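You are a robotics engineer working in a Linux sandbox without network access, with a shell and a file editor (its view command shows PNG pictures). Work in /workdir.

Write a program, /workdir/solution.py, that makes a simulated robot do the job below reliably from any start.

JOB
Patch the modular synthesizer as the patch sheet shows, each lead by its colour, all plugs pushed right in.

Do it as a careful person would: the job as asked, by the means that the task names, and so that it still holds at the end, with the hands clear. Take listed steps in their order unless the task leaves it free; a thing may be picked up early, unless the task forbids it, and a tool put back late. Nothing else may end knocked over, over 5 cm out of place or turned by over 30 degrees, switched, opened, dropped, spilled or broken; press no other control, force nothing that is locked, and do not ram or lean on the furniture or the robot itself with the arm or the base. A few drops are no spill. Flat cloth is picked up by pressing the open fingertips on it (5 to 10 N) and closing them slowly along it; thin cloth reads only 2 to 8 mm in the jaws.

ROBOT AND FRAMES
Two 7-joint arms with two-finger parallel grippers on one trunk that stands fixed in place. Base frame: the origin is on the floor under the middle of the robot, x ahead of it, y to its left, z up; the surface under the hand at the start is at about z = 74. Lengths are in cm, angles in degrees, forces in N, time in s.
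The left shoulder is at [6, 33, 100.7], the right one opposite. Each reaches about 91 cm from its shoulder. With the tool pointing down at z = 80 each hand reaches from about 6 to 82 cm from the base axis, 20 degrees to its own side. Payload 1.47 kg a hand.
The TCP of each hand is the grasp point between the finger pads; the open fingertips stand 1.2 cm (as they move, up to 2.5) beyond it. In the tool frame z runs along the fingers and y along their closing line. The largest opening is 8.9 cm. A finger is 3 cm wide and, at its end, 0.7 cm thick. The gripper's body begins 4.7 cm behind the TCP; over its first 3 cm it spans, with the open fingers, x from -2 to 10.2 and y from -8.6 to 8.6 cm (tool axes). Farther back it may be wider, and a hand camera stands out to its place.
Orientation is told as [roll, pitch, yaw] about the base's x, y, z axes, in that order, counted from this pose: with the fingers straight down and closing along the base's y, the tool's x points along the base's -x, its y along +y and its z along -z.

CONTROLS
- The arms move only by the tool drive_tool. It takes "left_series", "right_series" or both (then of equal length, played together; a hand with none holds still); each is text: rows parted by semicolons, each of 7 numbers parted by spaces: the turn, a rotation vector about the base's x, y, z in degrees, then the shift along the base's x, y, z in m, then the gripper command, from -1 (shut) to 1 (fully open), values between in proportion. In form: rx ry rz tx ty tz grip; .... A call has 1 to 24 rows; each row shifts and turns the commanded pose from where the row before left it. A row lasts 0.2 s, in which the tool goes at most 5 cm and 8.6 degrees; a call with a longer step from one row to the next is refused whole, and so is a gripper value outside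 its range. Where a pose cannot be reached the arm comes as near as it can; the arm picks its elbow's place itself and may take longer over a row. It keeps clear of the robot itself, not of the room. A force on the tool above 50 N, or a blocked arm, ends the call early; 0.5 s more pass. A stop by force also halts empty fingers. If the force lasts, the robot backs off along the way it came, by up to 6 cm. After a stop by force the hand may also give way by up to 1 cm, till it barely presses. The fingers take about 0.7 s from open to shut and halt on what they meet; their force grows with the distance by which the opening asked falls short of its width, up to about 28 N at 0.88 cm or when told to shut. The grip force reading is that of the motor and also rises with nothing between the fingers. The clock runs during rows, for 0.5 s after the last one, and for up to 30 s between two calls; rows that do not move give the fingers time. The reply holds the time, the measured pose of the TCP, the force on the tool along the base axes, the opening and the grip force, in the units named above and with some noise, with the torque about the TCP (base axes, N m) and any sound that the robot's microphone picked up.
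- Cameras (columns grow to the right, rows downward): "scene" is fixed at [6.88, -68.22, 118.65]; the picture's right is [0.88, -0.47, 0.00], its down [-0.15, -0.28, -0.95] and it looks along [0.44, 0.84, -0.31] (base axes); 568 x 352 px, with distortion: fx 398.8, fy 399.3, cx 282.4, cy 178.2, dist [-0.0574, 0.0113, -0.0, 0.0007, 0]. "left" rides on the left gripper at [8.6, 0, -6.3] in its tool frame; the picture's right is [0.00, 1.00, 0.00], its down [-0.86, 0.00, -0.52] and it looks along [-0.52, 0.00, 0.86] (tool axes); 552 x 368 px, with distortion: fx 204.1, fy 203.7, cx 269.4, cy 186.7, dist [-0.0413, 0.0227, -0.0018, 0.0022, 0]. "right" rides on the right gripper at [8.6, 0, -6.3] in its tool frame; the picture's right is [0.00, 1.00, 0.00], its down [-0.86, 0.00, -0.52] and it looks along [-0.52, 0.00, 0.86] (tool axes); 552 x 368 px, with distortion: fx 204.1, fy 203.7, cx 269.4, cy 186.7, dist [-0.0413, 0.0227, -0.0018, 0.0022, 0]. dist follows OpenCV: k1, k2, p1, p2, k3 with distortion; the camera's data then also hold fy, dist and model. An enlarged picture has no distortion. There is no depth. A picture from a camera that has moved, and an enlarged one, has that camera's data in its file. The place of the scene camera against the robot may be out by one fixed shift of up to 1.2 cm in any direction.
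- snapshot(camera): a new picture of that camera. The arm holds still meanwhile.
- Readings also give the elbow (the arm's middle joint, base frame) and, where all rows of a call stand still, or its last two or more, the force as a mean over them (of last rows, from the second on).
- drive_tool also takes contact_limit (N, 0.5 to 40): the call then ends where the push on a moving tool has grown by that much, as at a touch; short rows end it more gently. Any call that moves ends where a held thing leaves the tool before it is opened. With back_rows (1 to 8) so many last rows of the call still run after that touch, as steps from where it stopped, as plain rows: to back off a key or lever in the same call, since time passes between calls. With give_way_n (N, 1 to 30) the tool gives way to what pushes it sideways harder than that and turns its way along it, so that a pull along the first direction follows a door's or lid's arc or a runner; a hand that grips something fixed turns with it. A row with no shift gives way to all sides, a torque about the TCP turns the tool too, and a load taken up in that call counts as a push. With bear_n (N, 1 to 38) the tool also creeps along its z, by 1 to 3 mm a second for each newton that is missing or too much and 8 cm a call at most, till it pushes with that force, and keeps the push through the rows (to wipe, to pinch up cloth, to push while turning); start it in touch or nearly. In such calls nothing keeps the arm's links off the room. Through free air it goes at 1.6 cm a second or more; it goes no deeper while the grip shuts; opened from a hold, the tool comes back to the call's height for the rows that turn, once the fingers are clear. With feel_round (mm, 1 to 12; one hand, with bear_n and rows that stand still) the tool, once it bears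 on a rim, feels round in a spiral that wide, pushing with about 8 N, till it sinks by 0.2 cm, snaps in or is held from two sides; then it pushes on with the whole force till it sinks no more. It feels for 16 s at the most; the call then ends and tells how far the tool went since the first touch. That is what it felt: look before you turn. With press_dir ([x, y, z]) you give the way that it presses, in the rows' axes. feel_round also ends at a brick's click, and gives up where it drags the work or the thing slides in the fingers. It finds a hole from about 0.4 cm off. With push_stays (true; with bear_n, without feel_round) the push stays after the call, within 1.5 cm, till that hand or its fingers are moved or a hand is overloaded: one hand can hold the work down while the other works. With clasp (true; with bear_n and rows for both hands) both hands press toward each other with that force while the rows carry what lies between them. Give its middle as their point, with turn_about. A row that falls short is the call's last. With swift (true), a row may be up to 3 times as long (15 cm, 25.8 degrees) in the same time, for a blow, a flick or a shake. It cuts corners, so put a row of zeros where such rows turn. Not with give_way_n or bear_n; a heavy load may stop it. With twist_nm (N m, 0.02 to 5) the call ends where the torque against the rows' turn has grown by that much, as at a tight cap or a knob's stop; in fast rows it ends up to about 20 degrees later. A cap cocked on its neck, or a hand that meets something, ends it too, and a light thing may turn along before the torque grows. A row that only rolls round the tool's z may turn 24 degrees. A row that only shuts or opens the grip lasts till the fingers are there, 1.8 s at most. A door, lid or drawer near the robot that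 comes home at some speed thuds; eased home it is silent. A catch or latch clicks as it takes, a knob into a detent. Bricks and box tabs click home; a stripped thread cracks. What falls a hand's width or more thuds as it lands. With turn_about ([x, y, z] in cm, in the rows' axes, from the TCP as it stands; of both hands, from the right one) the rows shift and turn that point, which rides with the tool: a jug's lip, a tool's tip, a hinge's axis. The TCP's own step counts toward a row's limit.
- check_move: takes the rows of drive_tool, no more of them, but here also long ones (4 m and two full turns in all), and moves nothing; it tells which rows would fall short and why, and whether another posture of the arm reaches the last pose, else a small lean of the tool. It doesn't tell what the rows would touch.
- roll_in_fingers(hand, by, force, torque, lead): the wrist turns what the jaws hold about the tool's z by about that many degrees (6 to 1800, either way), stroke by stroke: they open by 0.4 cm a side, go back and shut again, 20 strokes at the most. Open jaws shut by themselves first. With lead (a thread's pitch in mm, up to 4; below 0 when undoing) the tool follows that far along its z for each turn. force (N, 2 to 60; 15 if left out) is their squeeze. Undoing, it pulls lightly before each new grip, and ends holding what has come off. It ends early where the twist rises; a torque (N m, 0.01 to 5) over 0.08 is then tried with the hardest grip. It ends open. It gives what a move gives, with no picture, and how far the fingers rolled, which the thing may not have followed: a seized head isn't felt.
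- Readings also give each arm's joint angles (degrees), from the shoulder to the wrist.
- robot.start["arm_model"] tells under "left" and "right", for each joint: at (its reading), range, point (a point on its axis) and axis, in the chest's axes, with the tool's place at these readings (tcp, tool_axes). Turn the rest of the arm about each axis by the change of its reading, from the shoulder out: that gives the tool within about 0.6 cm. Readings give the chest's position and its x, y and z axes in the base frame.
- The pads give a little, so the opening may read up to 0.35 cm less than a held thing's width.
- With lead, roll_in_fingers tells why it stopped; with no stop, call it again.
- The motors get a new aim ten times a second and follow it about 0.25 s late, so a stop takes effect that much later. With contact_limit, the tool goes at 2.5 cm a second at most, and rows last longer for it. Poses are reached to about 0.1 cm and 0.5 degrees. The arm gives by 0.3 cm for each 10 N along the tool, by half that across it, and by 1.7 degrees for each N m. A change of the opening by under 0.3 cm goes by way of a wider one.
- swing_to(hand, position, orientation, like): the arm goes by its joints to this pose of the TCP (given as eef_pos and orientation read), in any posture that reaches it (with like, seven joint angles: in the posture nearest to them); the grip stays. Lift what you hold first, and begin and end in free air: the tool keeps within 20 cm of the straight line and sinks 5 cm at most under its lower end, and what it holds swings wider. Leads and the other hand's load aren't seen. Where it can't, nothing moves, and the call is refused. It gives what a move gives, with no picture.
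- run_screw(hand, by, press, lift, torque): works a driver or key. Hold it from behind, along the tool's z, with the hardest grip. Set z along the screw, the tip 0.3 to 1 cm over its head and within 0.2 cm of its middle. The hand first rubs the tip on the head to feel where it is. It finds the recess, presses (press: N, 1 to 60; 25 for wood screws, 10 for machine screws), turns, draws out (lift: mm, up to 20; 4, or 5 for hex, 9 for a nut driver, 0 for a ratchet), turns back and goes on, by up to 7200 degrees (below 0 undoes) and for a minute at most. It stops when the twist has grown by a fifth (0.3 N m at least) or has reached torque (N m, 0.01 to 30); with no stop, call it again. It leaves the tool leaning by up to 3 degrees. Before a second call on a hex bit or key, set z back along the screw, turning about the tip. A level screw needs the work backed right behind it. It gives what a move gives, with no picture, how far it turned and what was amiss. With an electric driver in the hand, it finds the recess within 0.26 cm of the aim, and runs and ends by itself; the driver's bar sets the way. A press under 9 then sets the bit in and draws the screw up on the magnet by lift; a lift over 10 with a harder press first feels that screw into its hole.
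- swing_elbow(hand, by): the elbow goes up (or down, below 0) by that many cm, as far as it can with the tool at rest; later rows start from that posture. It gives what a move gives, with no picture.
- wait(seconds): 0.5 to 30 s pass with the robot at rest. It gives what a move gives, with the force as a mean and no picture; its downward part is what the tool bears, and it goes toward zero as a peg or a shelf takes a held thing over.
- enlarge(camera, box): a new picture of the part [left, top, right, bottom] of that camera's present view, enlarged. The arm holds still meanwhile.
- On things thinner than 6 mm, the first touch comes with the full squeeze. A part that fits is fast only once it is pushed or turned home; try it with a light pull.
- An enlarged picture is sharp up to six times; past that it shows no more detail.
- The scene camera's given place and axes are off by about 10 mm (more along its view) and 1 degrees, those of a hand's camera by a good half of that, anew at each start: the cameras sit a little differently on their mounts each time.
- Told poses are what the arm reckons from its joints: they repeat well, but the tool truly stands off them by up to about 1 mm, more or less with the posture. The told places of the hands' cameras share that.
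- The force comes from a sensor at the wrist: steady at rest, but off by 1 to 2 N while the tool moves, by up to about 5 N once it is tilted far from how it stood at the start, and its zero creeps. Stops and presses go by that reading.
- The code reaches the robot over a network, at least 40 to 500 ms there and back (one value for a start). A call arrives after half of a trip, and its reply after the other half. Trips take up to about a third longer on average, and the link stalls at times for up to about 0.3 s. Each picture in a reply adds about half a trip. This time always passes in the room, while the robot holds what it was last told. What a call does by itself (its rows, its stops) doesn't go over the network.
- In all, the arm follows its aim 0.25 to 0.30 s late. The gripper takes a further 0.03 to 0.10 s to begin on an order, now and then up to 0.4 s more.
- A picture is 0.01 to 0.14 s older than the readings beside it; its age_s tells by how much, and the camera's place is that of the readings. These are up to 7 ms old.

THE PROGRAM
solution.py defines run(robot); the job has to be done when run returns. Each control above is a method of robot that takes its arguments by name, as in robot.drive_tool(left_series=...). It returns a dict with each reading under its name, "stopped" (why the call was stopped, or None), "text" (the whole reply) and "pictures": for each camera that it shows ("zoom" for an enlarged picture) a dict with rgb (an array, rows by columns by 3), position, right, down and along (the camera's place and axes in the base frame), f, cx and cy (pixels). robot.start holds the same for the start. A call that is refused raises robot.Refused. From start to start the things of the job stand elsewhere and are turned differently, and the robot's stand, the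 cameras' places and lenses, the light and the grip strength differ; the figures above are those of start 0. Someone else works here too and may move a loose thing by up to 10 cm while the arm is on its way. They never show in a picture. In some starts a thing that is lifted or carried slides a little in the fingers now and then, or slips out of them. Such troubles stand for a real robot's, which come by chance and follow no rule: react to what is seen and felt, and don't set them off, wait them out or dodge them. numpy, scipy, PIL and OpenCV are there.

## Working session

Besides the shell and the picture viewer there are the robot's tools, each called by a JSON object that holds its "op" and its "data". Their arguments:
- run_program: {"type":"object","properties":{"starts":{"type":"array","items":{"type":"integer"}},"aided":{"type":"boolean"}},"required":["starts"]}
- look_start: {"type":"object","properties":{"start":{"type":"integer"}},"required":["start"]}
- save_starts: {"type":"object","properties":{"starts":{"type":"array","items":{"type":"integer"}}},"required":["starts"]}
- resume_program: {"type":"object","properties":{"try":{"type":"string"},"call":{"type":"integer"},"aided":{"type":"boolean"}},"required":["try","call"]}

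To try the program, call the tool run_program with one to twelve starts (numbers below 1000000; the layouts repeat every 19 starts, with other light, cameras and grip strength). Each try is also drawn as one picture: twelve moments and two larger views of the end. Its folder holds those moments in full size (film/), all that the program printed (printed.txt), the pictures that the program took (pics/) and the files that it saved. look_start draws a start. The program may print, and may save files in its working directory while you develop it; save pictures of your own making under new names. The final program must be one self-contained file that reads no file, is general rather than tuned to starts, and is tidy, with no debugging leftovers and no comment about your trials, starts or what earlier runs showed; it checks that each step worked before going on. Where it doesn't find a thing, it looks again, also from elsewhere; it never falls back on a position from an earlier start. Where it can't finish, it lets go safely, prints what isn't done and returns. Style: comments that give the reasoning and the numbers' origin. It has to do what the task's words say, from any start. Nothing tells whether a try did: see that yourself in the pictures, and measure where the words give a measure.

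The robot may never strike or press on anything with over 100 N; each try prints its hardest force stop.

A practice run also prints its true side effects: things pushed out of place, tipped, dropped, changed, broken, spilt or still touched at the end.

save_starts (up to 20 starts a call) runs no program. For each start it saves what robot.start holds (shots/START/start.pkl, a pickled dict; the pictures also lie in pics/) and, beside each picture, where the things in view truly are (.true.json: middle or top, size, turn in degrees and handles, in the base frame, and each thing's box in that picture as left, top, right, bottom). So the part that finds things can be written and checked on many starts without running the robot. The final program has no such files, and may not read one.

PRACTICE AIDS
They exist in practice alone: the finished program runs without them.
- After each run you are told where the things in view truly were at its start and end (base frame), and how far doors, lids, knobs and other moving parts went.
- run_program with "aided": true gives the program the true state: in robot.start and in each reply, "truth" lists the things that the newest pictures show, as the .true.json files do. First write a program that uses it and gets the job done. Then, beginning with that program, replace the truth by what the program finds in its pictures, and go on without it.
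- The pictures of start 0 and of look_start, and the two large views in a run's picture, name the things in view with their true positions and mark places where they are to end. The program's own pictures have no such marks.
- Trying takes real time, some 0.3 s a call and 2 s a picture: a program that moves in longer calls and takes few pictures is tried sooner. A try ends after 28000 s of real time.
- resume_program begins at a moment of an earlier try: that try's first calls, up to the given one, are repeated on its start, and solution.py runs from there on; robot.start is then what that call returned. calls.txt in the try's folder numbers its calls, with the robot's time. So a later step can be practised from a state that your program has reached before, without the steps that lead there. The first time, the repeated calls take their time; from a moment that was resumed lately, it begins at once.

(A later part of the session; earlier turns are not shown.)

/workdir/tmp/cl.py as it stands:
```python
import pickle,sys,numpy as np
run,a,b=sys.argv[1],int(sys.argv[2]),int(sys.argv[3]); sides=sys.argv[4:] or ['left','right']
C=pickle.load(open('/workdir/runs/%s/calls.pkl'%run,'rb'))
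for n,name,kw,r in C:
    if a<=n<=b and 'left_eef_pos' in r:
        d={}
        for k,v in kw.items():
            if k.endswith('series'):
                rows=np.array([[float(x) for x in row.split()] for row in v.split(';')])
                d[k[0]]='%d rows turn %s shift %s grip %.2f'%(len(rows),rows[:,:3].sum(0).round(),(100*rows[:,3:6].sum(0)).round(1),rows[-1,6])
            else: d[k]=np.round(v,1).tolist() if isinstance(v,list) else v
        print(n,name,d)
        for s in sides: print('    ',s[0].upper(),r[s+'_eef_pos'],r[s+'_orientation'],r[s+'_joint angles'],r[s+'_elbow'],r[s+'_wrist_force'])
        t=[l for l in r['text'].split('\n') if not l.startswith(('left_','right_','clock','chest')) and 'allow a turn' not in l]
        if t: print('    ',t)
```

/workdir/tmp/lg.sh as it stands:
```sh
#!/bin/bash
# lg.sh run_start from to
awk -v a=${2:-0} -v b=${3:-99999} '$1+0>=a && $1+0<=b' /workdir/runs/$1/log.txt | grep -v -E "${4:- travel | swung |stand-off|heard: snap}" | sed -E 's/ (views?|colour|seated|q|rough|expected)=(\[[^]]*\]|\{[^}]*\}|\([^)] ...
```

{"op": "run_program", "data": {"starts": [249,250,251,254,255,256,259,261,263,264,265,266], "aided": true}}

```text
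start 249: the program ran to its end; ended at 910 s after 508 calls; force stops 0; side effects: none; picture: runs/039_start249/film.png
truly, at the start (base frame, cm): yellow synth lead middle [48.0, 30.9, 74.3]; yellow mini plug middle [56.5, 29.1, 74.5], turned -118.0 degrees; yellow mini plug middle [55.6, 24.6, 74.5], turned -118.0 degrees; red synth lead middle [36.4, -1.9, 74.2]; red mini plug middle [45.2, 2.3, 74.5], turned -77.0 degrees; red mini plug middle [45.0, -2.3, 74.5], turned -77.0 degrees; blue synth lead middle [44.2, -11.2, 74.3]; blue mini plug middle [52.5, -9.0, 74.5], turned -90.0 degrees; blue mini plug middle [53.7, -13.4, 74.5], turned -90.0 degrees; green synth lead middle [40.8, -22.5, 74.3]; green mini plug middle [50.5, -24.1, 74.5], turned -112.0 degrees; green mini plug middle [47.7, -27.7, 74.5], turned -111.0 degrees; lfo rate knob middle [63.9, 13.9, 85.9], turned to -40.0 degrees (shut -140.0, open 140.0); oscillator tune knob middle [63.7, 7.9, 85.9], turned to 25.0 degrees (shut -140.0, open 140.0); filter frequency knob middle [63.5, 2.5, 85.9], turned to -40.0 degrees (shut -140.0, open 140.0); filter resonance knob middle [63.4, -1.7, 85.9], turned to 25.0 degrees (shut -140.0, open 140.0)
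truly, at the end (base frame, cm): yellow synth lead middle [54.2, 5.9, 79.7]; yellow mini plug middle [60.6, 0.5, 80.6], turned -121.0 degrees; yellow mini plug middle [61.0, 12.5, 80.6], turned -92.0 degrees; red synth lead middle [52.2, 5.8, 81.5]; red mini plug middle [60.8, 6.5, 80.6], turned -96.0 degrees; red mini plug middle [60.7, 3.5, 80.6], turned -118.0 degrees; blue synth lead middle [52.2, -5.8, 80.6]; blue mini plug middle [60.5, -2.5, 80.6], turned -92.0 degrees; blue mini plug middle [60.2, -11.5, 80.6], turned -118.0 degrees; green synth lead middle [53.0, -9.1, 81.0]; green mini plug middle [60.0, -14.5, 80.6], turned -98.0 degrees; green mini plug middle [60.3, -8.5, 80.6], turned -116.0 degrees
truly, parts that move: lfo rate knob turns from -140 (shut) to 140 (open) degrees: -40 at the start, -40 to -40 on the way, -40 at the end; oscillator tune knob turns from -140 (shut) to 140 (open) degrees: 25 at the start, 25 to 25 on the way, 25 at the end; filter frequency knob turns from -140 (shut) to 140 (open) degrees: -40 at the start, -40 to -40 on the way, -40 at the end; filter resonance knob turns from -140 (shut) to 140 (open) degrees: 25 at the start, 25 to 25 on the way, 25 at the end; amplifier offset knob turns from -140 (shut) to 140 (open) degrees: 25 at the start, 25 to 25 on the way, 25 at the end; amplifier gain knob turns from -140 (shut) to 140 (open) degrees: -40 at the start, -40 to -40 on the way, -40 at the end; envelope decay knob turns from -140 (shut) to 140 (open) degrees: 70 at the start, 70 to 70 on the way, 70 at the end
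94 Setback: no posture of the arm is clear.
508 in: 8 worst 0.10
508 All plugs are right in.

start 250: the program ran to its end; ended at 649 s after 445 calls; force stops 0; side effects: none; picture: runs/039_start250/film.png
truly, at the start (base frame, cm): yellow synth lead middle [36.0, 19.2, 74.3]; yellow mini plug middle [44.3, 21.8, 74.5], turned -89.0 degrees; yellow mini plug middle [45.6, 17.4, 74.5], turned -89.0 degrees; red synth lead middle [31.3, 5.5, 74.3]; red mini plug middle [39.1, 11.5, 74.5], turned -65.0 degrees; red mini plug middle [39.8, 7.0, 74.5], turned -65.0 degrees; blue synth lead middle [34.0, -23.1, 74.3]; blue mini plug middle [42.0, -19.8, 74.5], turned -83.0 degrees; blue mini plug middle [43.7, -24.1, 74.5], turned -83.0 degrees; green synth lead middle [39.3, -31.2, 74.3]; green mini plug middle [48.8, -29.0, 74.5], turned -89.0 degrees; green mini plug middle [47.7, -33.4, 74.5], turned -89.0 degrees; lfo rate knob middle [54.1, 10.8, 85.9], turned to -40.0 degrees (shut -140.0, open 140.0); oscillator tune knob middle [54.7, 4.8, 85.9], turned to 25.0 degrees (shut -140.0, open 140.0); filter frequency knob middle [55.3, -0.6, 85.9], turned to -40.0 degrees (shut -140.0, open 140.0); amplifier gain knob middle [56.7, -15.5, 85.9], turned to -40.0 degrees (shut -140.0, open 140.0)
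truly, at the end (base frame, cm): yellow synth lead middle [46.2, 1.6, 79.4]; yellow mini plug middle [52.6, -3.0, 80.6], turned -70.0 degrees; yellow mini plug middle [51.4, 9.0, 80.6], turned -83.0 degrees; red synth lead middle [44.7, -0.9, 80.2]; red mini plug middle [52.3, 0.0, 80.6], turned -60.0 degrees; red mini plug middle [52.0, 3.0, 80.6], turned -79.0 degrees; blue synth lead middle [45.5, -11.2, 82.3]; blue mini plug middle [53.8, -14.9, 80.6], turned 16.0 degrees; blue mini plug middle [52.9, -6.0, 80.6], turned -78.0 degrees; green synth lead middle [46.1, -14.7, 80.8]; green mini plug middle [54.0, -17.9, 80.6], turned -84.0 degrees; green mini plug middle [53.5, -11.9, 80.6], turned -102.0 degrees; amplifier offset knob middle [57.1, -19.7, 85.9], turned to 25.0 degrees (shut -140.0, open 140.0); amplifier gain knob middle [56.7, -15.5, 85.9], turned to -40.0 degrees (shut -140.0, open 140.0); lfo rate knob middle [54.2, 10.8, 85.9], turned to -40.0 degrees (shut -140.0, open 140.0); envelope decay knob middle [56.2, -10.1, 85.9], turned to 70.0 degrees (shut -140.0, open 140.0)
truly, parts that move: lfo rate knob turns from -140 (shut) to 140 (open) degrees: -40 at the start, -40 to -40 on the way, -40 at the end; oscillator tune knob turns from -140 (shut) to 140 (open) degrees: 25 at the start, 25 to 25 on the way, 25 at the end; filter frequency knob turns from -140 (shut) to 140 (open) degrees: -40 at the start, -40 to -40 on the way, -40 at the end; amplifier gain knob turns from -140 (shut) to 140 (open) degrees: -40 at the start, -40 to -40 on the way, -40 at the end; envelope decay knob turns from -140 (shut) to 140 (open) degrees: 70 at the start, 70 to 70 on the way, 70 at the end; amplifier offset knob turns from -140 (shut) to 140 (open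) degrees: 25 at the start, 25 to 25 on the way, 25 at the end; filter resonance knob turns from -140 (shut) to 140 (open) degrees: 25 at the start, 25 to 25 on the way, 25 at the end
445 in: 8 worst 0.14
445 All plugs are right in.

start 251: the program ran to its end; ended at 653 s after 437 calls; force stops 0; side effects: none; picture: runs/039_start251/film.png
truly, at the start (base frame, cm): yellow synth lead middle [47.9, 24.2, 74.3]; yellow mini plug middle [55.6, 28.2, 74.5], turned -78.0 degrees; yellow mini plug middle [57.6, 24.1, 74.5], turned -78.0 degrees; red synth lead middle [44.9, 6.8, 74.3]; red mini plug middle [52.2, 13.4, 74.5], turned -61.0 degrees; red mini plug middle [53.4, 9.0, 74.5], turned -61.0 degrees; blue synth lead middle [45.0, -5.5, 74.3]; blue mini plug middle [53.6, -6.4, 74.5], turned -111.0 degrees; blue mini plug middle [53.2, -10.9, 74.5], turned -111.0 degrees; green synth lead middle [38.6, -18.1, 74.2]; green mini plug middle [48.0, -20.7, 74.5], turned -117.0 degrees; green mini plug middle [45.0, -24.0, 74.5], turned -117.0 degrees; lfo rate knob middle [64.7, 10.9, 85.9], turned to -40.0 degrees (shut -140.0, open 140.0); amplifier gain knob middle [64.4, -15.5, 85.9], turned to -40.0 degrees (shut -140.0, open 140.0); envelope decay knob middle [64.5, -10.1, 85.9], turned to 70.0 degrees (shut -140.0, open 140.0); oscillator tune knob middle [64.6, 4.9, 85.9], turned to 25.0 degrees (shut -140.0, open 140.0)
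truly, at the end (base frame, cm): yellow synth lead middle [56.4, 2.5, 78.7]; yellow mini plug middle [61.7, -2.6, 80.6], turned -76.0 degrees; yellow mini plug middle [61.8, 9.4, 80.6], turned -92.0 degrees; red synth lead middle [53.9, 1.0, 80.2]; red mini plug middle [61.7, 0.4, 80.6], turned -74.0 degrees; red mini plug middle [61.7, 3.4, 80.6], turned -88.0 degrees; blue synth lead middle [53.1, -10.2, 81.3]; blue mini plug middle [61.6, -5.6, 80.6], turned -69.0 degrees; blue mini plug middle [61.5, -14.6, 80.6], turned -91.0 degrees; green synth lead middle [53.0, -14.2, 81.4]; green mini plug middle [61.6, -11.6, 80.6], turned -91.0 degrees; green mini plug middle [61.5, -17.6, 80.6], turned -115.0 degrees
truly, parts that move: lfo rate knob turns from -140 (shut) to 140 (open) degrees: -40 at the start, -40 to -40 on the way, -40 at the end; amplifier gain knob turns from -140 (shut) to 140 (open) degrees: -40 at the start, -40 to -40 on the way, -40 at the end; envelope decay knob turns from -140 (shut) to 140 (open) degrees: 70 at the start, 70 to 70 on the way, 70 at the end; oscillator tune knob turns from -140 (shut) to 140 (open) degrees: 25 at the start, 25 to 25 on the way, 25 at the end; filter frequency knob turns from -140 (shut) to 140 (open) degrees: -40 at the start, -40 to -40 on the way, -40 at the end; amplifier offset knob turns from -140 (shut) to 140 (open) degrees: 25 at the start, 25 to 25 on the way, 25 at the end; filter resonance knob turns from -140 (shut) to 140 (open) degrees: 25 at the start, 25 to 25 on the way, 25 at the end
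381 Setback: stopped in row 5 (right hand): the held thing left the tool; the commanded pose is now the measured one.
437 in: 8 worst 0.22
437 All plugs are right in.

start 254: the program ran to its end; ended at 783 s after 479 calls; force stops 0; side effects: none; picture: runs/039_start254/film.png
truly, at the start (base frame, cm): yellow synth lead middle [34.6, 43.9, 74.3]; yellow mini plug middle [43.3, 43.7, 74.5], turned -107.0 degrees; yellow mini plug middle [43.2, 39.1, 74.5], turned -107.0 degrees; red synth lead middle [37.7, 33.0, 74.3]; red mini plug middle [47.2, 30.6, 74.5], turned -116.0 degrees; red mini plug middle [44.2, 27.2, 74.5], turned -116.0 degrees; blue synth lead middle [30.6, 8.8, 74.3]; blue mini plug middle [39.2, 8.3, 74.5], turned -109.0 degrees; blue mini plug middle [38.9, 3.7, 74.5], turned -109.0 degrees; green synth lead middle [46.7, -21.6, 74.3]; green mini plug middle [55.4, -17.3, 74.5], turned -76.0 degrees; green mini plug middle [55.3, -21.8, 74.5], turned -76.0 degrees; amplifier offset knob middle [56.1, -6.6, 85.9], turned to 25.0 degrees (shut -140.0, open 140.0); amplifier gain knob middle [56.4, -2.4, 85.9], turned to -40.0 degrees (shut -140.0, open 140.0); envelope decay knob middle [56.8, 3.0, 85.9], turned to 70.0 degrees (shut -140.0, open 140.0); filter resonance knob middle [57.1, 8.4, 85.9], turned to 25.0 degrees (shut -140.0, open 140.0)
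truly, at the end (base frame, cm): yellow synth lead middle [49.7, 16.1, 78.7]; yellow mini plug middle [54.4, 10.7, 80.6], turned -79.0 degrees; yellow mini plug middle [55.3, 22.6, 80.6], turned -99.0 degrees; red synth lead middle [48.9, 12.1, 79.8]; red mini plug middle [54.8, 16.7, 80.6], turned -100.0 degrees; red mini plug middle [54.6, 13.6, 80.6], turned -128.0 degrees; blue synth lead middle [45.6, 3.6, 80.4]; blue mini plug middle [54.2, 7.7, 80.6], turned -72.0 degrees; blue mini plug middle [53.6, -1.3, 80.6], turned -94.0 degrees; green synth lead middle [46.5, 1.2, 81.2]; green mini plug middle [53.3, -4.3, 80.6], turned -101.0 degrees; green mini plug middle [53.8, 1.7, 80.6], turned -123.0 degrees; lfo rate knob middle [58.3, 23.9, 85.9], turned to -40.0 degrees (shut -140.0, open 140.0); oscillator tune knob middle [57.9, 17.9, 85.9], turned to 25.0 degrees (shut -140.0, open 140.0); lock knob middle [36.5, -40.5, 74.9], turned 90.0 degrees; microphone clip middle [46.5, -33.0, 76.6], turned -90.0 degrees
truly, parts that move: amplifier offset knob turns from -140 (shut) to 140 (open) degrees: 25 at the start, 25 to 25 on the way, 25 at the end; amplifier gain knob turns from -140 (shut) to 140 (open) degrees: -40 at the start, -40 to -40 on the way, -40 at the end; envelope decay knob turns from -140 (shut) to 140 (open) degrees: 70 at the start, 70 to 70 on the way, 70 at the end; filter resonance knob turns from -140 (shut) to 140 (open) degrees: 25 at the start, 25 to 25 on the way, 25 at the end; lfo rate knob turns from -140 (shut) to 140 (open) degrees: -40 at the start, -40 to -40 on the way, -40 at the end; oscillator tune knob turns from -140 (shut) to 140 (open) degrees: 25 at the start, 25 to 25 on the way, 25 at the end; filter frequency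 knob turns from -140 (shut) to 140 (open) degrees: -40 at the start, -40 to -40 on the way, -40 at the end
41 Setback: stopped in row 1 (left hand): the held thing left the tool; the commanded pose is now the measured one.
479 in: 8 worst 0.10
479 All plugs are right in.

start 255: the program ran to its end; ended at 872 s after 456 calls; force stops 0; side effects: none; picture: runs/039_start255/film.png
truly, at the start (base frame, cm): yellow synth lead middle [52.4, 34.3, 74.3]; yellow mini plug middle [60.5, 37.7, 74.5], turned -83.0 degrees; yellow mini plug middle [62.2, 33.4, 74.5], turned -83.0 degrees; red synth lead middle [38.2, 23.6, 74.3]; red mini plug middle [47.3, 19.9, 74.5], turned -124.0 degrees; red mini plug middle [43.8, 16.9, 74.5], turned -124.0 degrees; blue synth lead middle [39.9, -0.6, 74.3]; blue mini plug middle [47.8, 2.9, 74.5], turned -82.0 degrees; blue mini plug middle [49.7, -1.3, 74.5], turned -82.0 degrees; green synth lead middle [45.8, -23.4, 74.3]; green mini plug middle [55.5, -24.8, 74.5], turned -111.0 degrees; green mini plug middle [52.8, -28.5, 74.5], turned -111.0 degrees; lfo rate knob middle [60.2, 19.3, 85.9], turned to -40.0 degrees (shut -140.0, open 140.0); oscillator tune knob middle [60.5, 13.3, 85.9], turned to 25.0 degrees (shut -140.0, open 140.0); filter frequency knob middle [60.7, 7.9, 85.9], turned to -40.0 degrees (shut -140.0, open 140.0); filter resonance knob middle [60.9, 3.7, 85.9], turned to 25.0 degrees (shut -140.0, open 140.0)
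truly, at the end (base frame, cm): yellow synth lead middle [51.7, 10.6, 79.4]; yellow mini plug middle [57.9, 5.7, 80.6], turned -78.0 degrees; yellow mini plug middle [57.4, 17.7, 80.6], turned -88.0 degrees; red synth lead middle [49.7, 9.2, 79.8]; red mini plug middle [57.7, 11.7, 80.6], turned -87.0 degrees; red mini plug middle [57.8, 8.7, 80.6], turned -60.0 degrees; blue synth lead middle [50.0, -2.3, 80.3]; blue mini plug middle [58.1, 2.7, 80.6], turned -63.0 degrees; blue mini plug middle [58.5, -6.3, 80.6], turned -87.0 degrees; green synth lead middle [50.8, -5.1, 81.3]; green mini plug middle [58.6, -9.3, 80.6], turned -87.0 degrees; green mini plug middle [58.3, -3.3, 80.6], turned -112.0 degrees; lfo rate knob middle [60.2, 19.3, 85.9], turned to -40.0 degrees (shut -140.0, open 140.0)
truly, parts that move: lfo rate knob turns from -140 (shut) to 140 (open) degrees: -40 at the start, -40 to -40 on the way, -40 at the end; oscillator tune knob turns from -140 (shut) to 140 (open) degrees: 25 at the start, 25 to 25 on the way, 25 at the end; filter frequency knob turns from -140 (shut) to 140 (open) degrees: -40 at the start, -40 to -40 on the way, -40 at the end; filter resonance knob turns from -140 (shut) to 140 (open) degrees: 25 at the start, 25 to 25 on the way, 25 at the end; amplifier offset knob turns from -140 (shut) to 140 (open) degrees: 25 at the start, 25 to 25 on the way, 25 at the end; amplifier gain knob turns from -140 (shut) to 140 (open) degrees: -40 at the start, -40 to -40 on the way, -40 at the end; envelope decay knob turns from -140 (shut) to 140 (open) degrees: 70 at the start, 70 to 70 on the way, 70 at the end
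456 in: 8 worst 0.10
456 All plugs are right in.

start 256: the program ran to its end; ended at 750 s after 431 calls; force stops 0; side effects: none; picture: runs/039_start256/film.png
truly, at the start (base frame, cm): yellow synth lead middle [33.4, 32.6, 74.3]; yellow mini plug middle [39.2, 39.0, 74.5], turned -58.0 degrees; yellow mini plug middle [42.6, 36.0, 74.5], turned -58.0 degrees; red synth lead middle [33.9, 26.0, 74.3]; red mini plug middle [42.5, 30.6, 74.5], turned -75.0 degrees; red mini plug middle [42.6, 26.0, 74.5], turned -75.0 degrees; blue synth lead middle [27.5, 3.6, 74.2]; blue mini plug middle [36.2, 3.7, 74.5], turned -105.0 degrees; blue mini plug middle [36.3, -0.9, 74.5], turned -105.0 degrees; green synth lead middle [30.5, -13.0, 74.3]; green mini plug middle [40.2, -13.0, 74.5], turned -102.0 degrees; green mini plug middle [38.2, -17.0, 74.5], turned -102.0 degrees; amplifier gain knob middle [55.2, -0.7, 85.9], turned to -40.0 degrees (shut -140.0, open 140.0); amplifier offset knob middle [55.4, -4.9, 85.9], turned to 25.0 degrees (shut -140.0, open 140.0); envelope decay knob middle [54.9, 4.7, 85.9], turned to 70.0 degrees (shut -140.0, open 140.0); filter resonance knob middle [54.7, 10.1, 85.9], turned to 25.0 degrees (shut -140.0, open 140.0)
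truly, at the end (base frame, cm): yellow synth lead middle [45.7, 16.9, 79.1]; yellow mini plug middle [51.7, 12.1, 80.6], turned -72.0 degrees; yellow mini plug middle [51.1, 24.0, 80.6], turned -88.0 degrees; red synth lead middle [43.9, 15.2, 79.9]; red mini plug middle [51.6, 15.1, 80.6], turned -62.0 degrees; red mini plug middle [51.4, 18.1, 80.6], turned -81.0 degrees; blue synth lead middle [43.8, 5.2, 80.7]; blue mini plug middle [51.8, 9.1, 80.6], turned -88.0 degrees; blue mini plug middle [52.2, 0.1, 80.6], turned -103.0 degrees; green synth lead middle [45.0, 2.0, 81.1]; green mini plug middle [52.4, -2.9, 80.6], turned -91.0 degrees; green mini plug middle [52.1, 3.1, 80.6], turned -112.0 degrees; lfo rate knob middle [54.0, 25.7, 85.9], turned to -40.0 degrees (shut -140.0, open 140.0); oscillator tune knob middle [54.3, 19.7, 85.9], turned to 25.0 degrees (shut -140.0, open 140.0); filter frequency knob middle [54.5, 14.3, 85.9], turned to -40.0 degrees (shut -140.0, open 140.0); microphone clip middle [46.5, -33.0, 76.6], turned -90.0 degrees
truly, parts that move: amplifier gain knob turns from -140 (shut) to 140 (open) degrees: -40 at the start, -40 to -40 on the way, -40 at the end; amplifier offset knob turns from -140 (shut) to 140 (open) degrees: 25 at the start, 25 to 25 on the way, 25 at the end; envelope decay knob turns from -140 (shut) to 140 (open) degrees: 70 at the start, 70 to 70 on the way, 70 at the end; filter resonance knob turns from -140 (shut) to 140 (open) degrees: 25 at the start, 25 to 25 on the way, 25 at the end; lfo rate knob turns from -140 (shut) to 140 (open) degrees: -40 at the start, -40 to -40 on the way, -40 at the end; oscillator tune knob turns from -140 (shut) to 140 (open) degrees: 25 at the start, 25 to 25 on the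 way, 25 at the end; filter frequency knob turns from -140 (shut) to 140 (open) degrees: -40 at the start, -40 to -40 on the way, -40 at the end
315 Setback: the arm fell short.
316 Setback in getting clear: the arm fell short.
317 Setback in getting clear: the arm fell short.
431 in: 8 worst 0.14
431 All plugs are right in.

start 259: the program ran to its end; ended at 864 s after 515 calls; force stops 0; side effects: none; picture: runs/039_start259/film.png
truly, at the start (base frame, cm): yellow synth lead middle [37.4, 33.4, 74.3]; yellow mini plug middle [45.9, 31.7, 74.5], turned -117.0 degrees; yellow mini plug middle [45.0, 27.3, 74.5], turned -117.0 degrees; red synth lead middle [41.1, 13.1, 74.3]; red mini plug middle [48.0, 20.1, 74.5], turned -57.0 degrees; red mini plug middle [49.4, 15.7, 74.5], turned -57.0 degrees; blue synth lead middle [37.6, -1.7, 74.3]; blue mini plug middle [44.9, 3.0, 74.5], turned -73.0 degrees; blue mini plug middle [47.3, -0.9, 74.5], turned -73.0 degrees; green synth lead middle [48.8, -24.2, 74.3]; green mini plug middle [57.7, -20.1, 74.5], turned -77.0 degrees; green mini plug middle [57.4, -24.6, 74.5], turned -77.0 degrees; amplifier offset knob middle [60.0, -7.2, 85.9], turned to 25.0 degrees (shut -140.0, open 140.0); amplifier gain knob middle [60.5, -3.1, 85.9], turned to -40.0 degrees (shut -140.0, open 140.0); envelope decay knob middle [61.2, 2.3, 85.9], turned to 70.0 degrees (shut -140.0, open 140.0); filter resonance knob middle [61.9, 7.7, 85.9], turned to 25.0 degrees (shut -140.0, open 140.0)
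truly, at the end (base frame, cm): yellow synth lead middle [54.9, 15.4, 78.9]; yellow mini plug middle [59.3, 10.1, 80.6], turned -73.0 degrees; yellow mini plug middle [60.7, 22.0, 80.6], turned -91.0 degrees; red synth lead middle [51.4, 14.4, 80.8]; red mini plug middle [60.0, 16.1, 80.6], turned -81.0 degrees; red mini plug middle [59.6, 13.1, 80.6], turned -91.0 degrees; blue synth lead middle [51.1, 5.2, 80.0]; blue mini plug middle [58.9, 7.1, 80.6], turned -94.0 degrees; blue mini plug middle [57.8, -1.8, 80.6], turned -134.0 degrees; green synth lead middle [52.1, 0.7, 79.2]; green mini plug middle [58.2, 1.2, 80.6], turned -41.0 degrees; green mini plug middle [57.4, -4.8, 80.6], turned -97.0 degrees
truly, parts that move: amplifier offset knob turns from -140 (shut) to 140 (open) degrees: 25 at the start, 25 to 25 on the way, 25 at the end; amplifier gain knob turns from -140 (shut) to 140 (open) degrees: -40 at the start, -40 to -40 on the way, -40 at the end; envelope decay knob turns from -140 (shut) to 140 (open) degrees: 70 at the start, 70 to 70 on the way, 70 at the end; filter resonance knob turns from -140 (shut) to 140 (open) degrees: 25 at the start, 25 to 25 on the way, 25 at the end; filter frequency knob turns from -140 (shut) to 140 (open) degrees: -40 at the start, -40 to -40 on the way, -40 at the end; oscillator tune knob turns from -140 (shut) to 140 (open) degrees: 25 at the start, 25 to 25 on the way, 25 at the end; lfo rate knob turns from -140 (shut) to 140 (open) degrees: -40 at the start, -40 to -40 on the way, -40 at the end
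309 Setback: stopped in row 7 (left hand): the held thing left the tool; the commanded pose is now the measured one.
409 Setback: the green plug does not lie as it seemed.
515 in: 8 worst 0.10
515 All plugs are right in.

start 261: the program ran to its end; ended at 615 s after 432 calls; force stops 0; side effects: none; picture: runs/039_start261/film.png
truly, at the start (base frame, cm): yellow synth lead middle [35.5, 13.4, 74.3]; yellow mini plug middle [40.9, 20.2, 74.5], turned -54.0 degrees; yellow mini plug middle [44.5, 17.4, 74.5], turned -54.0 degrees; red synth lead middle [31.5, 0.8, 74.3]; red mini plug middle [41.3, 1.4, 74.5], turned -99.0 degrees; red mini plug middle [39.4, -2.8, 74.5], turned -99.0 degrees; blue synth lead middle [35.8, -19.8, 74.3]; blue mini plug middle [42.5, -14.4, 74.5], turned -66.0 degrees; blue mini plug middle [45.4, -18.0, 74.5], turned -66.0 degrees; green synth lead middle [31.4, -22.9, 74.4]; green mini plug middle [40.7, -24.0, 74.6], turned -109.0 degrees; green mini plug middle [39.2, -27.0, 74.5], turned -106.0 degrees; oscillator tune knob middle [58.0, 7.3, 85.9], turned to 25.0 degrees (shut -140.0, open 140.0); lfo rate knob middle [58.8, 13.3, 85.9], turned to -40.0 degrees (shut -140.0, open 140.0); filter frequency knob middle [57.3, 2.0, 85.9], turned to -40.0 degrees (shut -140.0, open 140.0); amplifier offset knob middle [54.8, -17.1, 85.9], turned to 25.0 degrees (shut -140.0, open 140.0)
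truly, at the end (base frame, cm): yellow synth lead middle [46.8, 7.0, 80.7]; yellow mini plug middle [55.7, 12.1, 80.6], turned -73.0 degrees; yellow mini plug middle [54.2, 0.2, 80.6], turned -99.0 degrees; red synth lead middle [46.2, 6.3, 81.7]; red mini plug middle [54.9, 6.2, 80.6], turned -98.0 degrees; red mini plug middle [54.5, 3.2, 80.6], turned -122.0 degrees; blue synth lead middle [46.8, -6.0, 79.5]; blue mini plug middle [52.6, -11.6, 80.6], turned -97.0 degrees; blue mini plug middle [53.8, -2.7, 80.6], turned -117.0 degrees; green synth lead middle [45.8, -8.8, 80.5]; green mini plug middle [52.2, -14.6, 80.6], turned -102.0 degrees; green mini plug middle [53.0, -8.7, 80.6], turned -123.0 degrees; amplifier offset knob middle [54.8, -17.1, 85.9], turned to 25.0 degrees (shut -140.0, open 140.0); amplifier gain knob middle [55.4, -12.9, 85.9], turned to -40.0 degrees (shut -140.0, open 140.0); lfo rate knob middle [58.8, 13.3, 85.9], turned to -40.0 degrees (shut -140.0, open 140.0); envelope decay knob middle [56.1, -7.6, 85.9], turned to 70.0 degrees (shut -140.0, open 140.0)
truly, parts that move: oscillator tune knob turns from -140 (shut) to 140 (open) degrees: 25 at the start, 25 to 25 on the way, 25 at the end; lfo rate knob turns from -140 (shut) to 140 (open) degrees: -40 at the start, -40 to -40 on the way, -40 at the end; filter frequency knob turns from -140 (shut) to 140 (open) degrees: -40 at the start, -40 to -40 on the way, -40 at the end; amplifier offset knob turns from -140 (shut) to 140 (open) degrees: 25 at the start, 25 to 25 on the way, 25 at the end; amplifier gain knob turns from -140 (shut) to 140 (open) degrees: -40 at the start, -40 to -40 on the way, -40 at the end; envelope decay knob turns from -140 (shut) to 140 (open)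 degrees: 70 at the start, 70 to 70 on the way, 70 at the end; filter resonance knob turns from -140 (shut) to 140 (open) degrees: 25 at the start, 25 to 25 on the way, 25 at the end
432 in: 8 worst 0.14
432 All plugs are right in.

start 263: the program ran to its end; ended at 844 s after 550 calls; force stops 0; side effects: none; picture: runs/039_start263/film.png
truly, at the start (base frame, cm): yellow synth lead middle [33.0, 29.1, 74.3]; yellow mini plug middle [41.7, 29.7, 74.5], turned -102.0 degrees; yellow mini plug middle [41.9, 25.1, 74.5], turned -102.0 degrees; red synth lead middle [31.9, 11.0, 74.3]; red mini plug middle [41.7, 10.5, 74.5], turned -106.0 degrees; red mini plug middle [39.4, 6.6, 74.5], turned -106.0 degrees; blue synth lead middle [31.9, -2.9, 74.3]; blue mini plug middle [40.5, -3.7, 74.5], turned -111.0 degrees; blue mini plug middle [40.1, -8.3, 74.5], turned -111.0 degrees; green synth lead middle [35.5, -25.5, 74.3]; green mini plug middle [45.1, -27.3, 74.5], turned -113.0 degrees; green mini plug middle [42.3, -30.9, 74.5], turned -113.0 degrees; lfo rate knob middle [56.6, 11.0, 85.9], turned to -40.0 degrees (shut -140.0, open 140.0); oscillator tune knob middle [56.7, 5.0, 85.9], turned to 25.0 degrees (shut -140.0, open 140.0); amplifier gain knob middle [56.7, -15.4, 85.9], turned to -40.0 degrees (shut -140.0, open 140.0); amplifier offset knob middle [56.8, -19.6, 85.9], turned to 25.0 degrees (shut -140.0, open 140.0)
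truly, at the end (base frame, cm): yellow synth lead middle [48.5, 2.3, 79.0]; yellow mini plug middle [53.8, -2.5, 80.6], turned -66.0 degrees; yellow mini plug middle [53.7, 9.5, 80.6], turned -84.0 degrees; red synth lead middle [45.4, 1.2, 80.7]; red mini plug middle [53.8, 3.5, 80.6], turned -73.0 degrees; red mini plug middle [53.8, 0.5, 80.6], turned -95.0 degrees; blue synth lead middle [45.5, -10.2, 80.5]; blue mini plug middle [53.8, -5.5, 80.6], turned -64.0 degrees; blue mini plug middle [53.8, -14.5, 80.6], turned -85.0 degrees; green synth lead middle [46.6, -12.3, 81.3]; green mini plug middle [53.9, -17.5, 80.6], turned -96.0 degrees; green mini plug middle [53.8, -11.5, 80.6], turned -116.0 degrees; amplifier offset knob middle [56.8, -19.6, 85.9], turned to 25.0 degrees (shut -140.0, open 140.0); amplifier gain knob middle [56.8, -15.4, 85.9], turned to -40.0 degrees (shut -140.0, open 140.0); lfo rate knob middle [56.6, 11.0, 85.9], turned to -40.0 degrees (shut -140.0, open 140.0); envelope decay knob middle [56.7, -10.0, 85.9], turned to 70.0 degrees (shut -140.0, open 140.0)
truly, parts that move: lfo rate knob turns from -140 (shut) to 140 (open) degrees: -40 at the start, -40 to -40 on the way, -40 at the end; oscillator tune knob turns from -140 (shut) to 140 (open) degrees: 25 at the start, 25 to 25 on the way, 25 at the end; amplifier gain knob turns from -140 (shut) to 140 (open) degrees: -40 at the start, -40 to -40 on the way, -40 at the end; amplifier offset knob turns from -140 (shut) to 140 (open) degrees: 25 at the start, 25 to 25 on the way, 25 at the end; filter frequency knob turns from -140 (shut) to 140 (open) degrees: -40 at the start, -40 to -40 on the way, -40 at the end; filter resonance knob turns from -140 (shut) to 140 (open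) degrees: 25 at the start, 25 to 25 on the way, 25 at the end; envelope decay knob turns from -140 (shut) to 140 (open) degrees: 70 at the start, 70 to 70 on the way, 70 at the end
197 Setback: the arm fell short.
198 Setback in getting clear: the arm fell short.
199 Setback in getting clear: the arm fell short.
550 in: 8 worst 0.14
550 All plugs are right in.

start 264: the program ran to its end; ended at 632 s after 444 calls; force stops 0; side effects: none; picture: runs/039_start264/film.png
truly, at the start (base frame, cm): yellow synth lead middle [43.3, 29.1, 74.3]; yellow mini plug middle [51.8, 27.4, 74.5], turned -117.0 degrees; yellow mini plug middle [50.9, 23.0, 74.5], turned -117.0 degrees; red synth lead middle [24.1, 8.8, 74.2]; red mini plug middle [33.9, 9.4, 74.5], turned -99.0 degrees; red mini plug middle [32.1, 5.2, 74.5], turned -99.0 degrees; blue synth lead middle [29.0, -10.5, 74.3]; blue mini plug middle [37.5, -12.4, 74.5], turned -118.0 degrees; blue mini plug middle [36.5, -16.9, 74.5], turned -118.0 degrees; green synth lead middle [40.7, -32.5, 74.3]; green mini plug middle [50.2, -34.6, 74.5], turned -115.0 degrees; green mini plug middle [47.3, -38.1, 74.5], turned -115.0 degrees; lfo rate knob middle [51.8, 9.1, 85.9], turned to -40.0 degrees (shut -140.0, open 140.0); oscillator tune knob middle [51.4, 3.1, 85.9], turned to 25.0 degrees (shut -140.0, open 140.0); filter frequency knob middle [51.1, -2.3, 85.9], turned to -40.0 degrees (shut -140.0, open 140.0); amplifier offset knob middle [49.9, -21.4, 85.9], turned to 25.0 degrees (shut -140.0, open 140.0)
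truly, at the end (base frame, cm): yellow synth lead middle [42.4, 1.3, 79.5]; yellow mini plug middle [48.1, -4.2, 80.6], turned -79.0 degrees; yellow mini plug middle [48.8, 7.8, 80.6], turned -93.0 degrees; red synth lead middle [40.0, -0.5, 80.7]; red mini plug middle [48.4, 1.8, 80.6], turned -75.0 degrees; red mini plug middle [48.2, -1.2, 80.6], turned -91.0 degrees; blue synth lead middle [39.4, -10.3, 80.7]; blue mini plug middle [47.9, -7.2, 80.6], turned -93.0 degrees; blue mini plug middle [47.3, -16.2, 80.6], turned -110.0 degrees; green synth lead middle [40.0, -14.2, 81.0]; green mini plug middle [47.2, -19.2, 80.6], turned -94.0 degrees; green mini plug middle [47.5, -13.2, 80.6], turned -110.0 degrees; amplifier offset knob middle [49.9, -21.4, 85.9], turned to 25.0 degrees (shut -140.0, open 140.0); amplifier gain knob middle [50.2, -17.3, 85.9], turned to -40.0 degrees (shut -140.0, open 140.0); envelope decay knob middle [50.5, -11.9, 85.9], turned to 70.0 degrees (shut -140.0, open 140.0); lfo rate knob middle [51.8, 9.1, 85.9], turned to -40.0 degrees (shut -140.0, open 140.0)
truly, parts that move: lfo rate knob turns from -140 (shut) to 140 (open) degrees: -40 at the start, -40 to -40 on the way, -40 at the end; oscillator tune knob turns from -140 (shut) to 140 (open) degrees: 25 at the start, 25 to 25 on the way, 25 at the end; filter frequency knob turns from -140 (shut) to 140 (open) degrees: -40 at the start, -40 to -40 on the way, -40 at the end; amplifier offset knob turns from -140 (shut) to 140 (open) degrees: 25 at the start, 25 to 25 on the way, 25 at the end; filter resonance knob turns from -140 (shut) to 140 (open) degrees: 25 at the start, 25 to 25 on the way, 25 at the end; amplifier gain knob turns from -140 (shut) to 140 (open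) degrees: -40 at the start, -40 to -40 on the way, -40 at the end; envelope decay knob turns from -140 (shut) to 140 (open) degrees: 70 at the start, 70 to 70 on the way, 70 at the end
444 in: 8 worst 0.14
444 All plugs are right in.

start 265: the program ran to its end; ended at 687 s after 458 calls; force stops 0; side effects: none; picture: runs/039_start265/film.png
truly, at the start (base frame, cm): yellow synth lead middle [37.3, 34.1, 74.3]; yellow mini plug middle [45.7, 32.0, 74.5], turned -120.0 degrees; yellow mini plug middle [44.6, 27.6, 74.5], turned -120.0 degrees; red synth lead middle [32.2, 7.2, 74.2]; red mini plug middle [41.5, 10.3, 74.5], turned -84.0 degrees; red mini plug middle [40.7, 5.8, 74.5], turned -84.0 degrees; blue synth lead middle [38.5, -0.8, 74.3]; blue mini plug middle [47.1, -1.9, 74.5], turned -112.0 degrees; blue mini plug middle [46.5, -6.4, 74.5], turned -112.0 degrees; green synth lead middle [44.4, -28.1, 74.3]; green mini plug middle [53.3, -24.1, 74.5], turned -79.0 degrees; green mini plug middle [53.0, -28.7, 74.5], turned -79.0 degrees; amplifier gain knob middle [63.5, -5.6, 85.9], turned to -40.0 degrees (shut -140.0, open 140.0); amplifier offset knob middle [63.6, -9.8, 85.9], turned to 25.0 degrees (shut -140.0, open 140.0); envelope decay knob middle [63.4, -0.2, 85.9], turned to 70.0 degrees (shut -140.0, open 140.0); filter resonance knob middle [63.3, 5.2, 85.9], turned to 25.0 degrees (shut -140.0, open 140.0)
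truly, at the end (base frame, cm): yellow synth lead middle [57.5, 12.5, 79.8]; yellow mini plug middle [60.2, 19.2, 80.6], turned -95.0 degrees; yellow mini plug middle [60.4, 7.2, 80.6], turned 169.0 degrees; red synth lead middle [51.7, 12.1, 81.4]; red mini plug middle [60.3, 13.2, 80.6], turned -89.0 degrees; red mini plug middle [60.3, 10.2, 80.6], turned -114.0 degrees; blue synth lead middle [52.2, 1.1, 81.9]; blue mini plug middle [60.4, 4.2, 80.6], turned -91.0 degrees; blue mini plug middle [60.6, -4.8, 80.6], turned -106.0 degrees; green synth lead middle [52.9, -5.3, 81.0]; green mini plug middle [60.7, -7.8, 80.6], turned 18.0 degrees; green mini plug middle [60.6, -1.8, 80.6], turned -89.0 degrees
truly, parts that move: amplifier gain knob turns from -140 (shut) to 140 (open) degrees: -40 at the start, -40 to -40 on the way, -40 at the end; amplifier offset knob turns from -140 (shut) to 140 (open) degrees: 25 at the start, 25 to 25 on the way, 25 at the end; envelope decay knob turns from -140 (shut) to 140 (open) degrees: 70 at the start, 70 to 70 on the way, 70 at the end; filter resonance knob turns from -140 (shut) to 140 (open) degrees: 25 at the start, 25 to 25 on the way, 25 at the end; filter frequency knob turns from -140 (shut) to 140 (open) degrees: -40 at the start, -40 to -40 on the way, -40 at the end; oscillator tune knob turns from -140 (shut) to 140 (open) degrees: 25 at the start, 25 to 25 on the way, 25 at the end; lfo rate knob turns from -140 (shut) to 140 (open) degrees: -40 at the start, -40 to -40 on the way, -40 at the end
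37 Setback: no posture of the arm is clear.
396 Setback: the lead is caught on something.
458 in: 8 worst 0.14
458 All plugs are right in.

start 266: the program ran to its end; ended at 758 s after 421 calls; force stops 0; side effects: none; picture: runs/039_start266/film.png
truly, at the start (base frame, cm): yellow synth lead middle [41.3, 40.5, 74.3]; yellow mini plug middle [48.0, 46.1, 74.5], turned -66.0 degrees; yellow mini plug middle [50.9, 42.5, 74.5], turned -66.0 degrees; red synth lead middle [32.0, 13.6, 74.3]; red mini plug middle [41.1, 17.2, 74.5], turned -81.0 degrees; red mini plug middle [40.6, 12.7, 74.5], turned -81.0 degrees; blue synth lead middle [30.7, 1.6, 74.3]; blue mini plug middle [39.2, 3.2, 74.5], turned -94.0 degrees; blue mini plug middle [40.1, -1.2, 74.5], turned -94.0 degrees; green synth lead middle [42.2, -18.5, 74.3]; green mini plug middle [51.9, -19.5, 74.5], turned -109.0 degrees; green mini plug middle [49.4, -23.3, 74.5], turned -109.0 degrees; amplifier offset knob middle [51.7, -1.0, 85.9], turned to 25.0 degrees (shut -140.0, open 140.0); amplifier gain knob middle [51.8, 3.2, 85.9], turned to -40.0 degrees (shut -140.0, open 140.0); envelope decay knob middle [52.0, 8.6, 85.9], turned to 70.0 degrees (shut -140.0, open 140.0); filter resonance knob middle [52.1, 14.0, 85.9], turned to 25.0 degrees (shut -140.0, open 140.0)
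truly, at the end (base frame, cm): yellow synth lead middle [41.7, 22.4, 79.9]; yellow mini plug middle [49.6, 28.2, 80.6], turned -71.0 degrees; yellow mini plug middle [49.3, 16.2, 80.6], turned -99.0 degrees; red synth lead middle [40.8, 20.9, 81.2]; red mini plug middle [49.5, 22.2, 80.6], turned -85.0 degrees; red mini plug middle [49.4, 19.2, 80.6], turned -107.0 degrees; blue synth lead middle [40.9, 10.0, 80.6]; blue mini plug middle [49.2, 13.2, 80.6], turned -98.0 degrees; blue mini plug middle [48.9, 4.2, 80.6], turned -114.0 degrees; green synth lead middle [41.4, 5.8, 80.9]; green mini plug middle [48.8, 1.2, 80.6], turned -86.0 degrees; green mini plug middle [49.0, 7.2, 80.6], turned -120.0 degrees; lfo rate knob middle [52.6, 29.6, 85.9], turned to -40.0 degrees (shut -140.0, open 140.0); oscillator tune knob middle [52.4, 23.6, 85.9], turned to 25.0 degrees (shut -140.0, open 140.0); filter frequency knob middle [52.3, 18.2, 85.9], turned to -40.0 degrees (shut -140.0, open 140.0); filter resonance knob middle [52.1, 14.0, 85.9], turned to 25.0 degrees (shut -140.0, open 140.0)
truly, parts that move: amplifier offset knob turns from -140 (shut) to 140 (open) degrees: 25 at the start, 25 to 25 on the way, 25 at the end; amplifier gain knob turns from -140 (shut) to 140 (open) degrees: -40 at the start, -40 to -40 on the way, -40 at the end; envelope decay knob turns from -140 (shut) to 140 (open) degrees: 70 at the start, 70 to 70 on the way, 70 at the end; filter resonance knob turns from -140 (shut) to 140 (open) degrees: 25 at the start, 25 to 25 on the way, 25 at the end; lfo rate knob turns from -140 (shut) to 140 (open) degrees: -40 at the start, -40 to -40 on the way, -40 at the end; oscillator tune knob turns from -140 (shut) to 140 (open) degrees: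 25 at the start, 25 to 25 on the way, 25 at the end; filter frequency knob turns from -140 (shut) to 140 (open) degrees: -40 at the start, -40 to -40 on the way, -40 at the end
421 in: 8 worst 0.10
421 All plugs are right in.
```

```bash
cd /workdir && python3 tmp/cl.py 039_start263 196 201 | grep -v "^     R \[29\.\|^     L \[29\." | cut -c1-230; W=200 bash tmp/lg.sh 039_start249 80 110 'press|stand-off|heard'; W=200 bash tmp/lg.sh 039_start265 28 50 'press|stand-off|heard'
```

```text
196 drive_tool {'l': '1 rows turn [0. 0. 0.] shift [0. 0. 0.] grip -0.57'}
     L [52.63, 0.69, 83.5] [0.2, 0.5, 0.6] [-131.3, -81.1, 96.8, 34.5, -100.6, -94.0, 15.1] [29.11, 14.59, 104.6] [0.3, -0.2, -0.1]
197 drive_tool {'l': '9 rows turn [0. 0. 0.] shift [ 0.  -0.  14.7] grip -0.57', 'contact_limit': 5.0}
     L [52.53, 0.66, 86.24] [-0.1, 0.1, 0.3] [-135.2, -78.4, 101.2, 26.3, -105.0, -95.6, 19.2] [30.1, 16.3, 105.59] [0.2, 0.1, 0.1]
     ['left hand out of reach, approached as far as the arm can: row 3 (row 3: joint 6 at its end (1 is at the shoulder); short by 1.3 cm and 1.0 degrees)']
198 drive_tool {'l': '6 rows turn [0. 0. 0.] shift [ 0.  0. 12.] grip -0.57', 'contact_limit': 5.0}
     L [52.44, 0.74, 87.28] [-0.1, 0.0, 0.3] [-135.4, -76.9, 104.0, 26.1, -108.1, -95.7, 19.5] [30.11, 16.41, 106.09] [0.3, -0.3, 0.3]
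     ['left hand out of reach, approached as far as the arm can: row 1 (row 1: joint 6 at its end (1 is at the shoulder); short by 1.0 cm and 0.0 degrees)']
199 drive_tool {'l': '6 rows turn [0. 0. 0.] shift [ 0.   0.  10.9] grip -0.57', 'contact_limit': 5.0}
     L [52.34, 0.79, 88.26] [-0.2, -0.2, 0.3] [-134.9, -75.4, 105.8, 27.2, -110.4, -95.7, 19.2] [29.81, 16.2, 106.7] [0.5, -0.3, 0.3]
     ['left hand out of reach, approached as far as the arm can: row 1 (row 1: joint 6 at its end (1 is at the shoulder); short by 1.0 cm and 0.0 degrees)']
200 drive_tool {'l': '3 rows turn [0. 0. 0.] shift [0.  0.  9.9] grip -0.57'}
     L [52.28, 0.85, 89.33] [-0.3, -0.4, 0.4] [-136.0, -73.8, 110.7, 25.2, -115.1, -95.6, 20.7] [30.01, 16.61, 107.11] [0.3, 0.0, 0.1]
     ['left hand out of reach, approached as far as the arm can: row 1 (row 1: joint 6 at its end (1 is at the shoulder); short by 2.2 cm and 0.0 degrees)']
201 swing_to {'hand': 'left', 'position': [57.8, -25.1, 108.3], 'orientation': [-17.5, -63.5, -20.1], 'like': [-105.0, -66.6, 86.0, 49.4, -84.1, -46.2, -14.5]}
     L [57.77, -25.04, 108.28] [-17.1, -63.3, -20.4] [-105.4, -67.2, 84.8, 48.5, -83.5, -47.0, -13.5] [18.21, 8.51, 112.49] [0.2, -0.1, 0.0]
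81 t203 travel side=left margin=1.02 direct=0.85 joints=[ -0.2 -10.2 8.3 125.3 1.9 64.8 -4.8]
87 t214 survey point=[47.59 26.5 74.53] plugs=[(47.64 26.58 74.48 y-13.3 d2.3 s0.92) (47.76 31.66 74.45 y48.4 d-2.1 s0.91)] TRUE [47.7 26.54 74.6 ] y-12 d2 [47.87 31.75 74.5 ] y49 d0
87 t214 choice side=left jack=1 plug=(47.64 26.58 74.48 y-13.3 d2.3 s0.92) crowd=0.00 merit=8.70
87 t214 travel side=left margin=1.13 direct=-4.78 joints=[ 7.7 -9.6 16.7 129. -3.2 54.1 -137.6]
89 t224 swung n=1 aim=[ -8.73 -37.84 26.23 151.93 22.27 42.67 168.46] off=[-1.27 -0.66 1.27 -0.03 1.23 0.33 -0.56]
93 t227 fit plug=(47.61 26.60 74.66 y-12.0 d3.3 s0.81) TRUE [47.7 26.54 74.6 ] y-12 d2 [47.87 31.75 74.5 ] y49 d0
93 t227 travel side=left margin=-0.29 direct=-2.35 joints=[-13.1 -16.9 27.1 162.6 33.9 12.6 149.4]
94 !! Setback: no posture of the arm is clear.
96 t237 swung n=1 aim=[ -12. -45. 12. 122. 9. 102. -120.] off=[ 3.6 0.3 -1.7 0.2 -1.4 -0.4 2.1]
96 t237 travel side=left margin=1.95 direct=1.44 joints=[ -8.4 -44.7 10.3 122.2 7.6 101.6 -117.9]
102 t244 survey point=[47.7 29.12 74.46] plugs=[(47.75 31.68 74.46 y49.3 d-2.2 s0.94) (47.66 26.59 74.43 y-13.6 d-0.0 s0.90)] TRUE [47.7 26.54 74.6 ] y-12 d2 [47.87 31.75 74.5 ] y49 d0
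102 t244 choice side=None jack=1 plug=(47.66 26.59 74.43 y-13.6 d-0.0 s0.90) crowd=0.00 merit=8.70
102 t244 choice side=None jack=5 plug=(47.66 26.59 74.43 y-13.6 d-0.0 s0.90) crowd=0.00 merit=7.50
102 t244 choice side=left jack=1 plug=(47.75 31.68 74.46 y49.3 d-2.2 s0.94) crowd=0.00 merit=-15.12
102 t244 travel side=left margin=1.92 direct=0.15 joints=[ 3.3 1.5 25.8 117.3 -8. 56.5 -126.8]
104 t250 swung n=1 aim=[ -56.19 -40.09 69.13 131.91 18.28 51.73 -128.53] off=[ 2.29 3.49 -1.23 0.19 -4.78 -0.93 3.63]
108 t253 fit plug=(47.78 31.65 74.61 y49.0 d1.2 s0.81) TRUE [47.7 26.54 74.6 ] y-12 d2 [47.87 31.75 74.5 ] y49 d0
108 t253 travel side=left margin=2.00 direct=-2.34 joints=[ -55.3 -32.4 77.9 154.3 16.1 25.1 -121.9]
110 t257 swung n=1 aim=[ -64.93 -52.58 71.19 129.46 35.37 59.31 -142.57] off=[ 2.23 4.58 -0.29 0.44 -5.07 -2.41 3.97]
28 t42 survey point=[44.84 27.43 74.43] plugs=[(44.31 27.64 74.54 y-30.2 d1.9 s0.82) (45.47 32.06 74.51 y-29.6 d2.3 s0.77)] TRUE [45.53 32.1 74.5 ] y-30 d0 [44.43 27.7 74.5 ] y-30 d0
28 t42 choice side=left jack=1 plug=(44.31 27.64 74.54 y-30.2 d1.9 s0.82) crowd=0.00 merit=9.27
28 t42 travel side=left margin=0.98 direct=-3.71 joints=[ 0.2 -15.9 23.6 134.5 1.7 53.9 -140.6]
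32 t52 swung n=1 aim=[ 10.64 -17.55 -2.44 131.18 -169.71 -46.2 -27.89] off=[ 0.06 -0.35 -0.16 0.22 0.21 0.2 -0.21]
36 t54 fit plug=(44.42 27.61 74.50 y-30.6 d0.8 s0.79) TRUE [45.53 32.1 74.5 ] y-30 d0 [44.43 27.7 74.5 ] y-30 d0
36 t54 travel side=left margin=-0.84 direct=-1.83 joints=[ 11. -0.9 -21.4 139.8 -149.1 -27.6 -66.8]
37 !! Setback: no posture of the arm is clear.
41 t62 swung n=1 aim=[ -12. -45. 12. 122. 9. 102. -120.] off=[ 3.5 0.3 -1.6 0.1 -1.3 -0.4 2.2]
41 t62 travel side=left margin=1.05 direct=-99.00 joints=[ -8.5 -44.7 10.4 122.1 7.7 101.6 -117.8]
44 t70 swung n=1 aim=[-107.09 -16.3 103.22 106.62 14.87 84.23 172.19] off=[ 2.19 -4. -4.22 -0.32 3.63 1.27 -2.79]
50 t75 survey point=[44.89 29.85 74.52] plugs=[(44.31 27.63 74.48 y-31.1 d0.2 s0.84) (45.51 32.04 74.47 y-30.7 d0.1 s0.80)] TRUE [45.53 32.1 74.5 ] y-30 d0 [44.43 27.7 74.5 ] y-30 d0
50 t75 choice side=None jack=1 plug=(44.31 27.63 74.48 y-31.1 d0.2 s0.84) crowd=0.00 merit=9.28
50 t75 choice side=None jack=5 plug=(44.31 27.63 74.48 y-31.1 d0.2 s0.84) crowd=0.00 merit=8.08
50 t75 choice side=left jack=1 plug=(45.51 32.04 74.47 y-30.7 d0.1 s0.80) crowd=0.00 merit=-8.36
50 t75 travel side=left margin=0.47 direct=0.97 joints=[-50.6 -52.6 58.8 138.6 45.6 71.8 164.9]
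```

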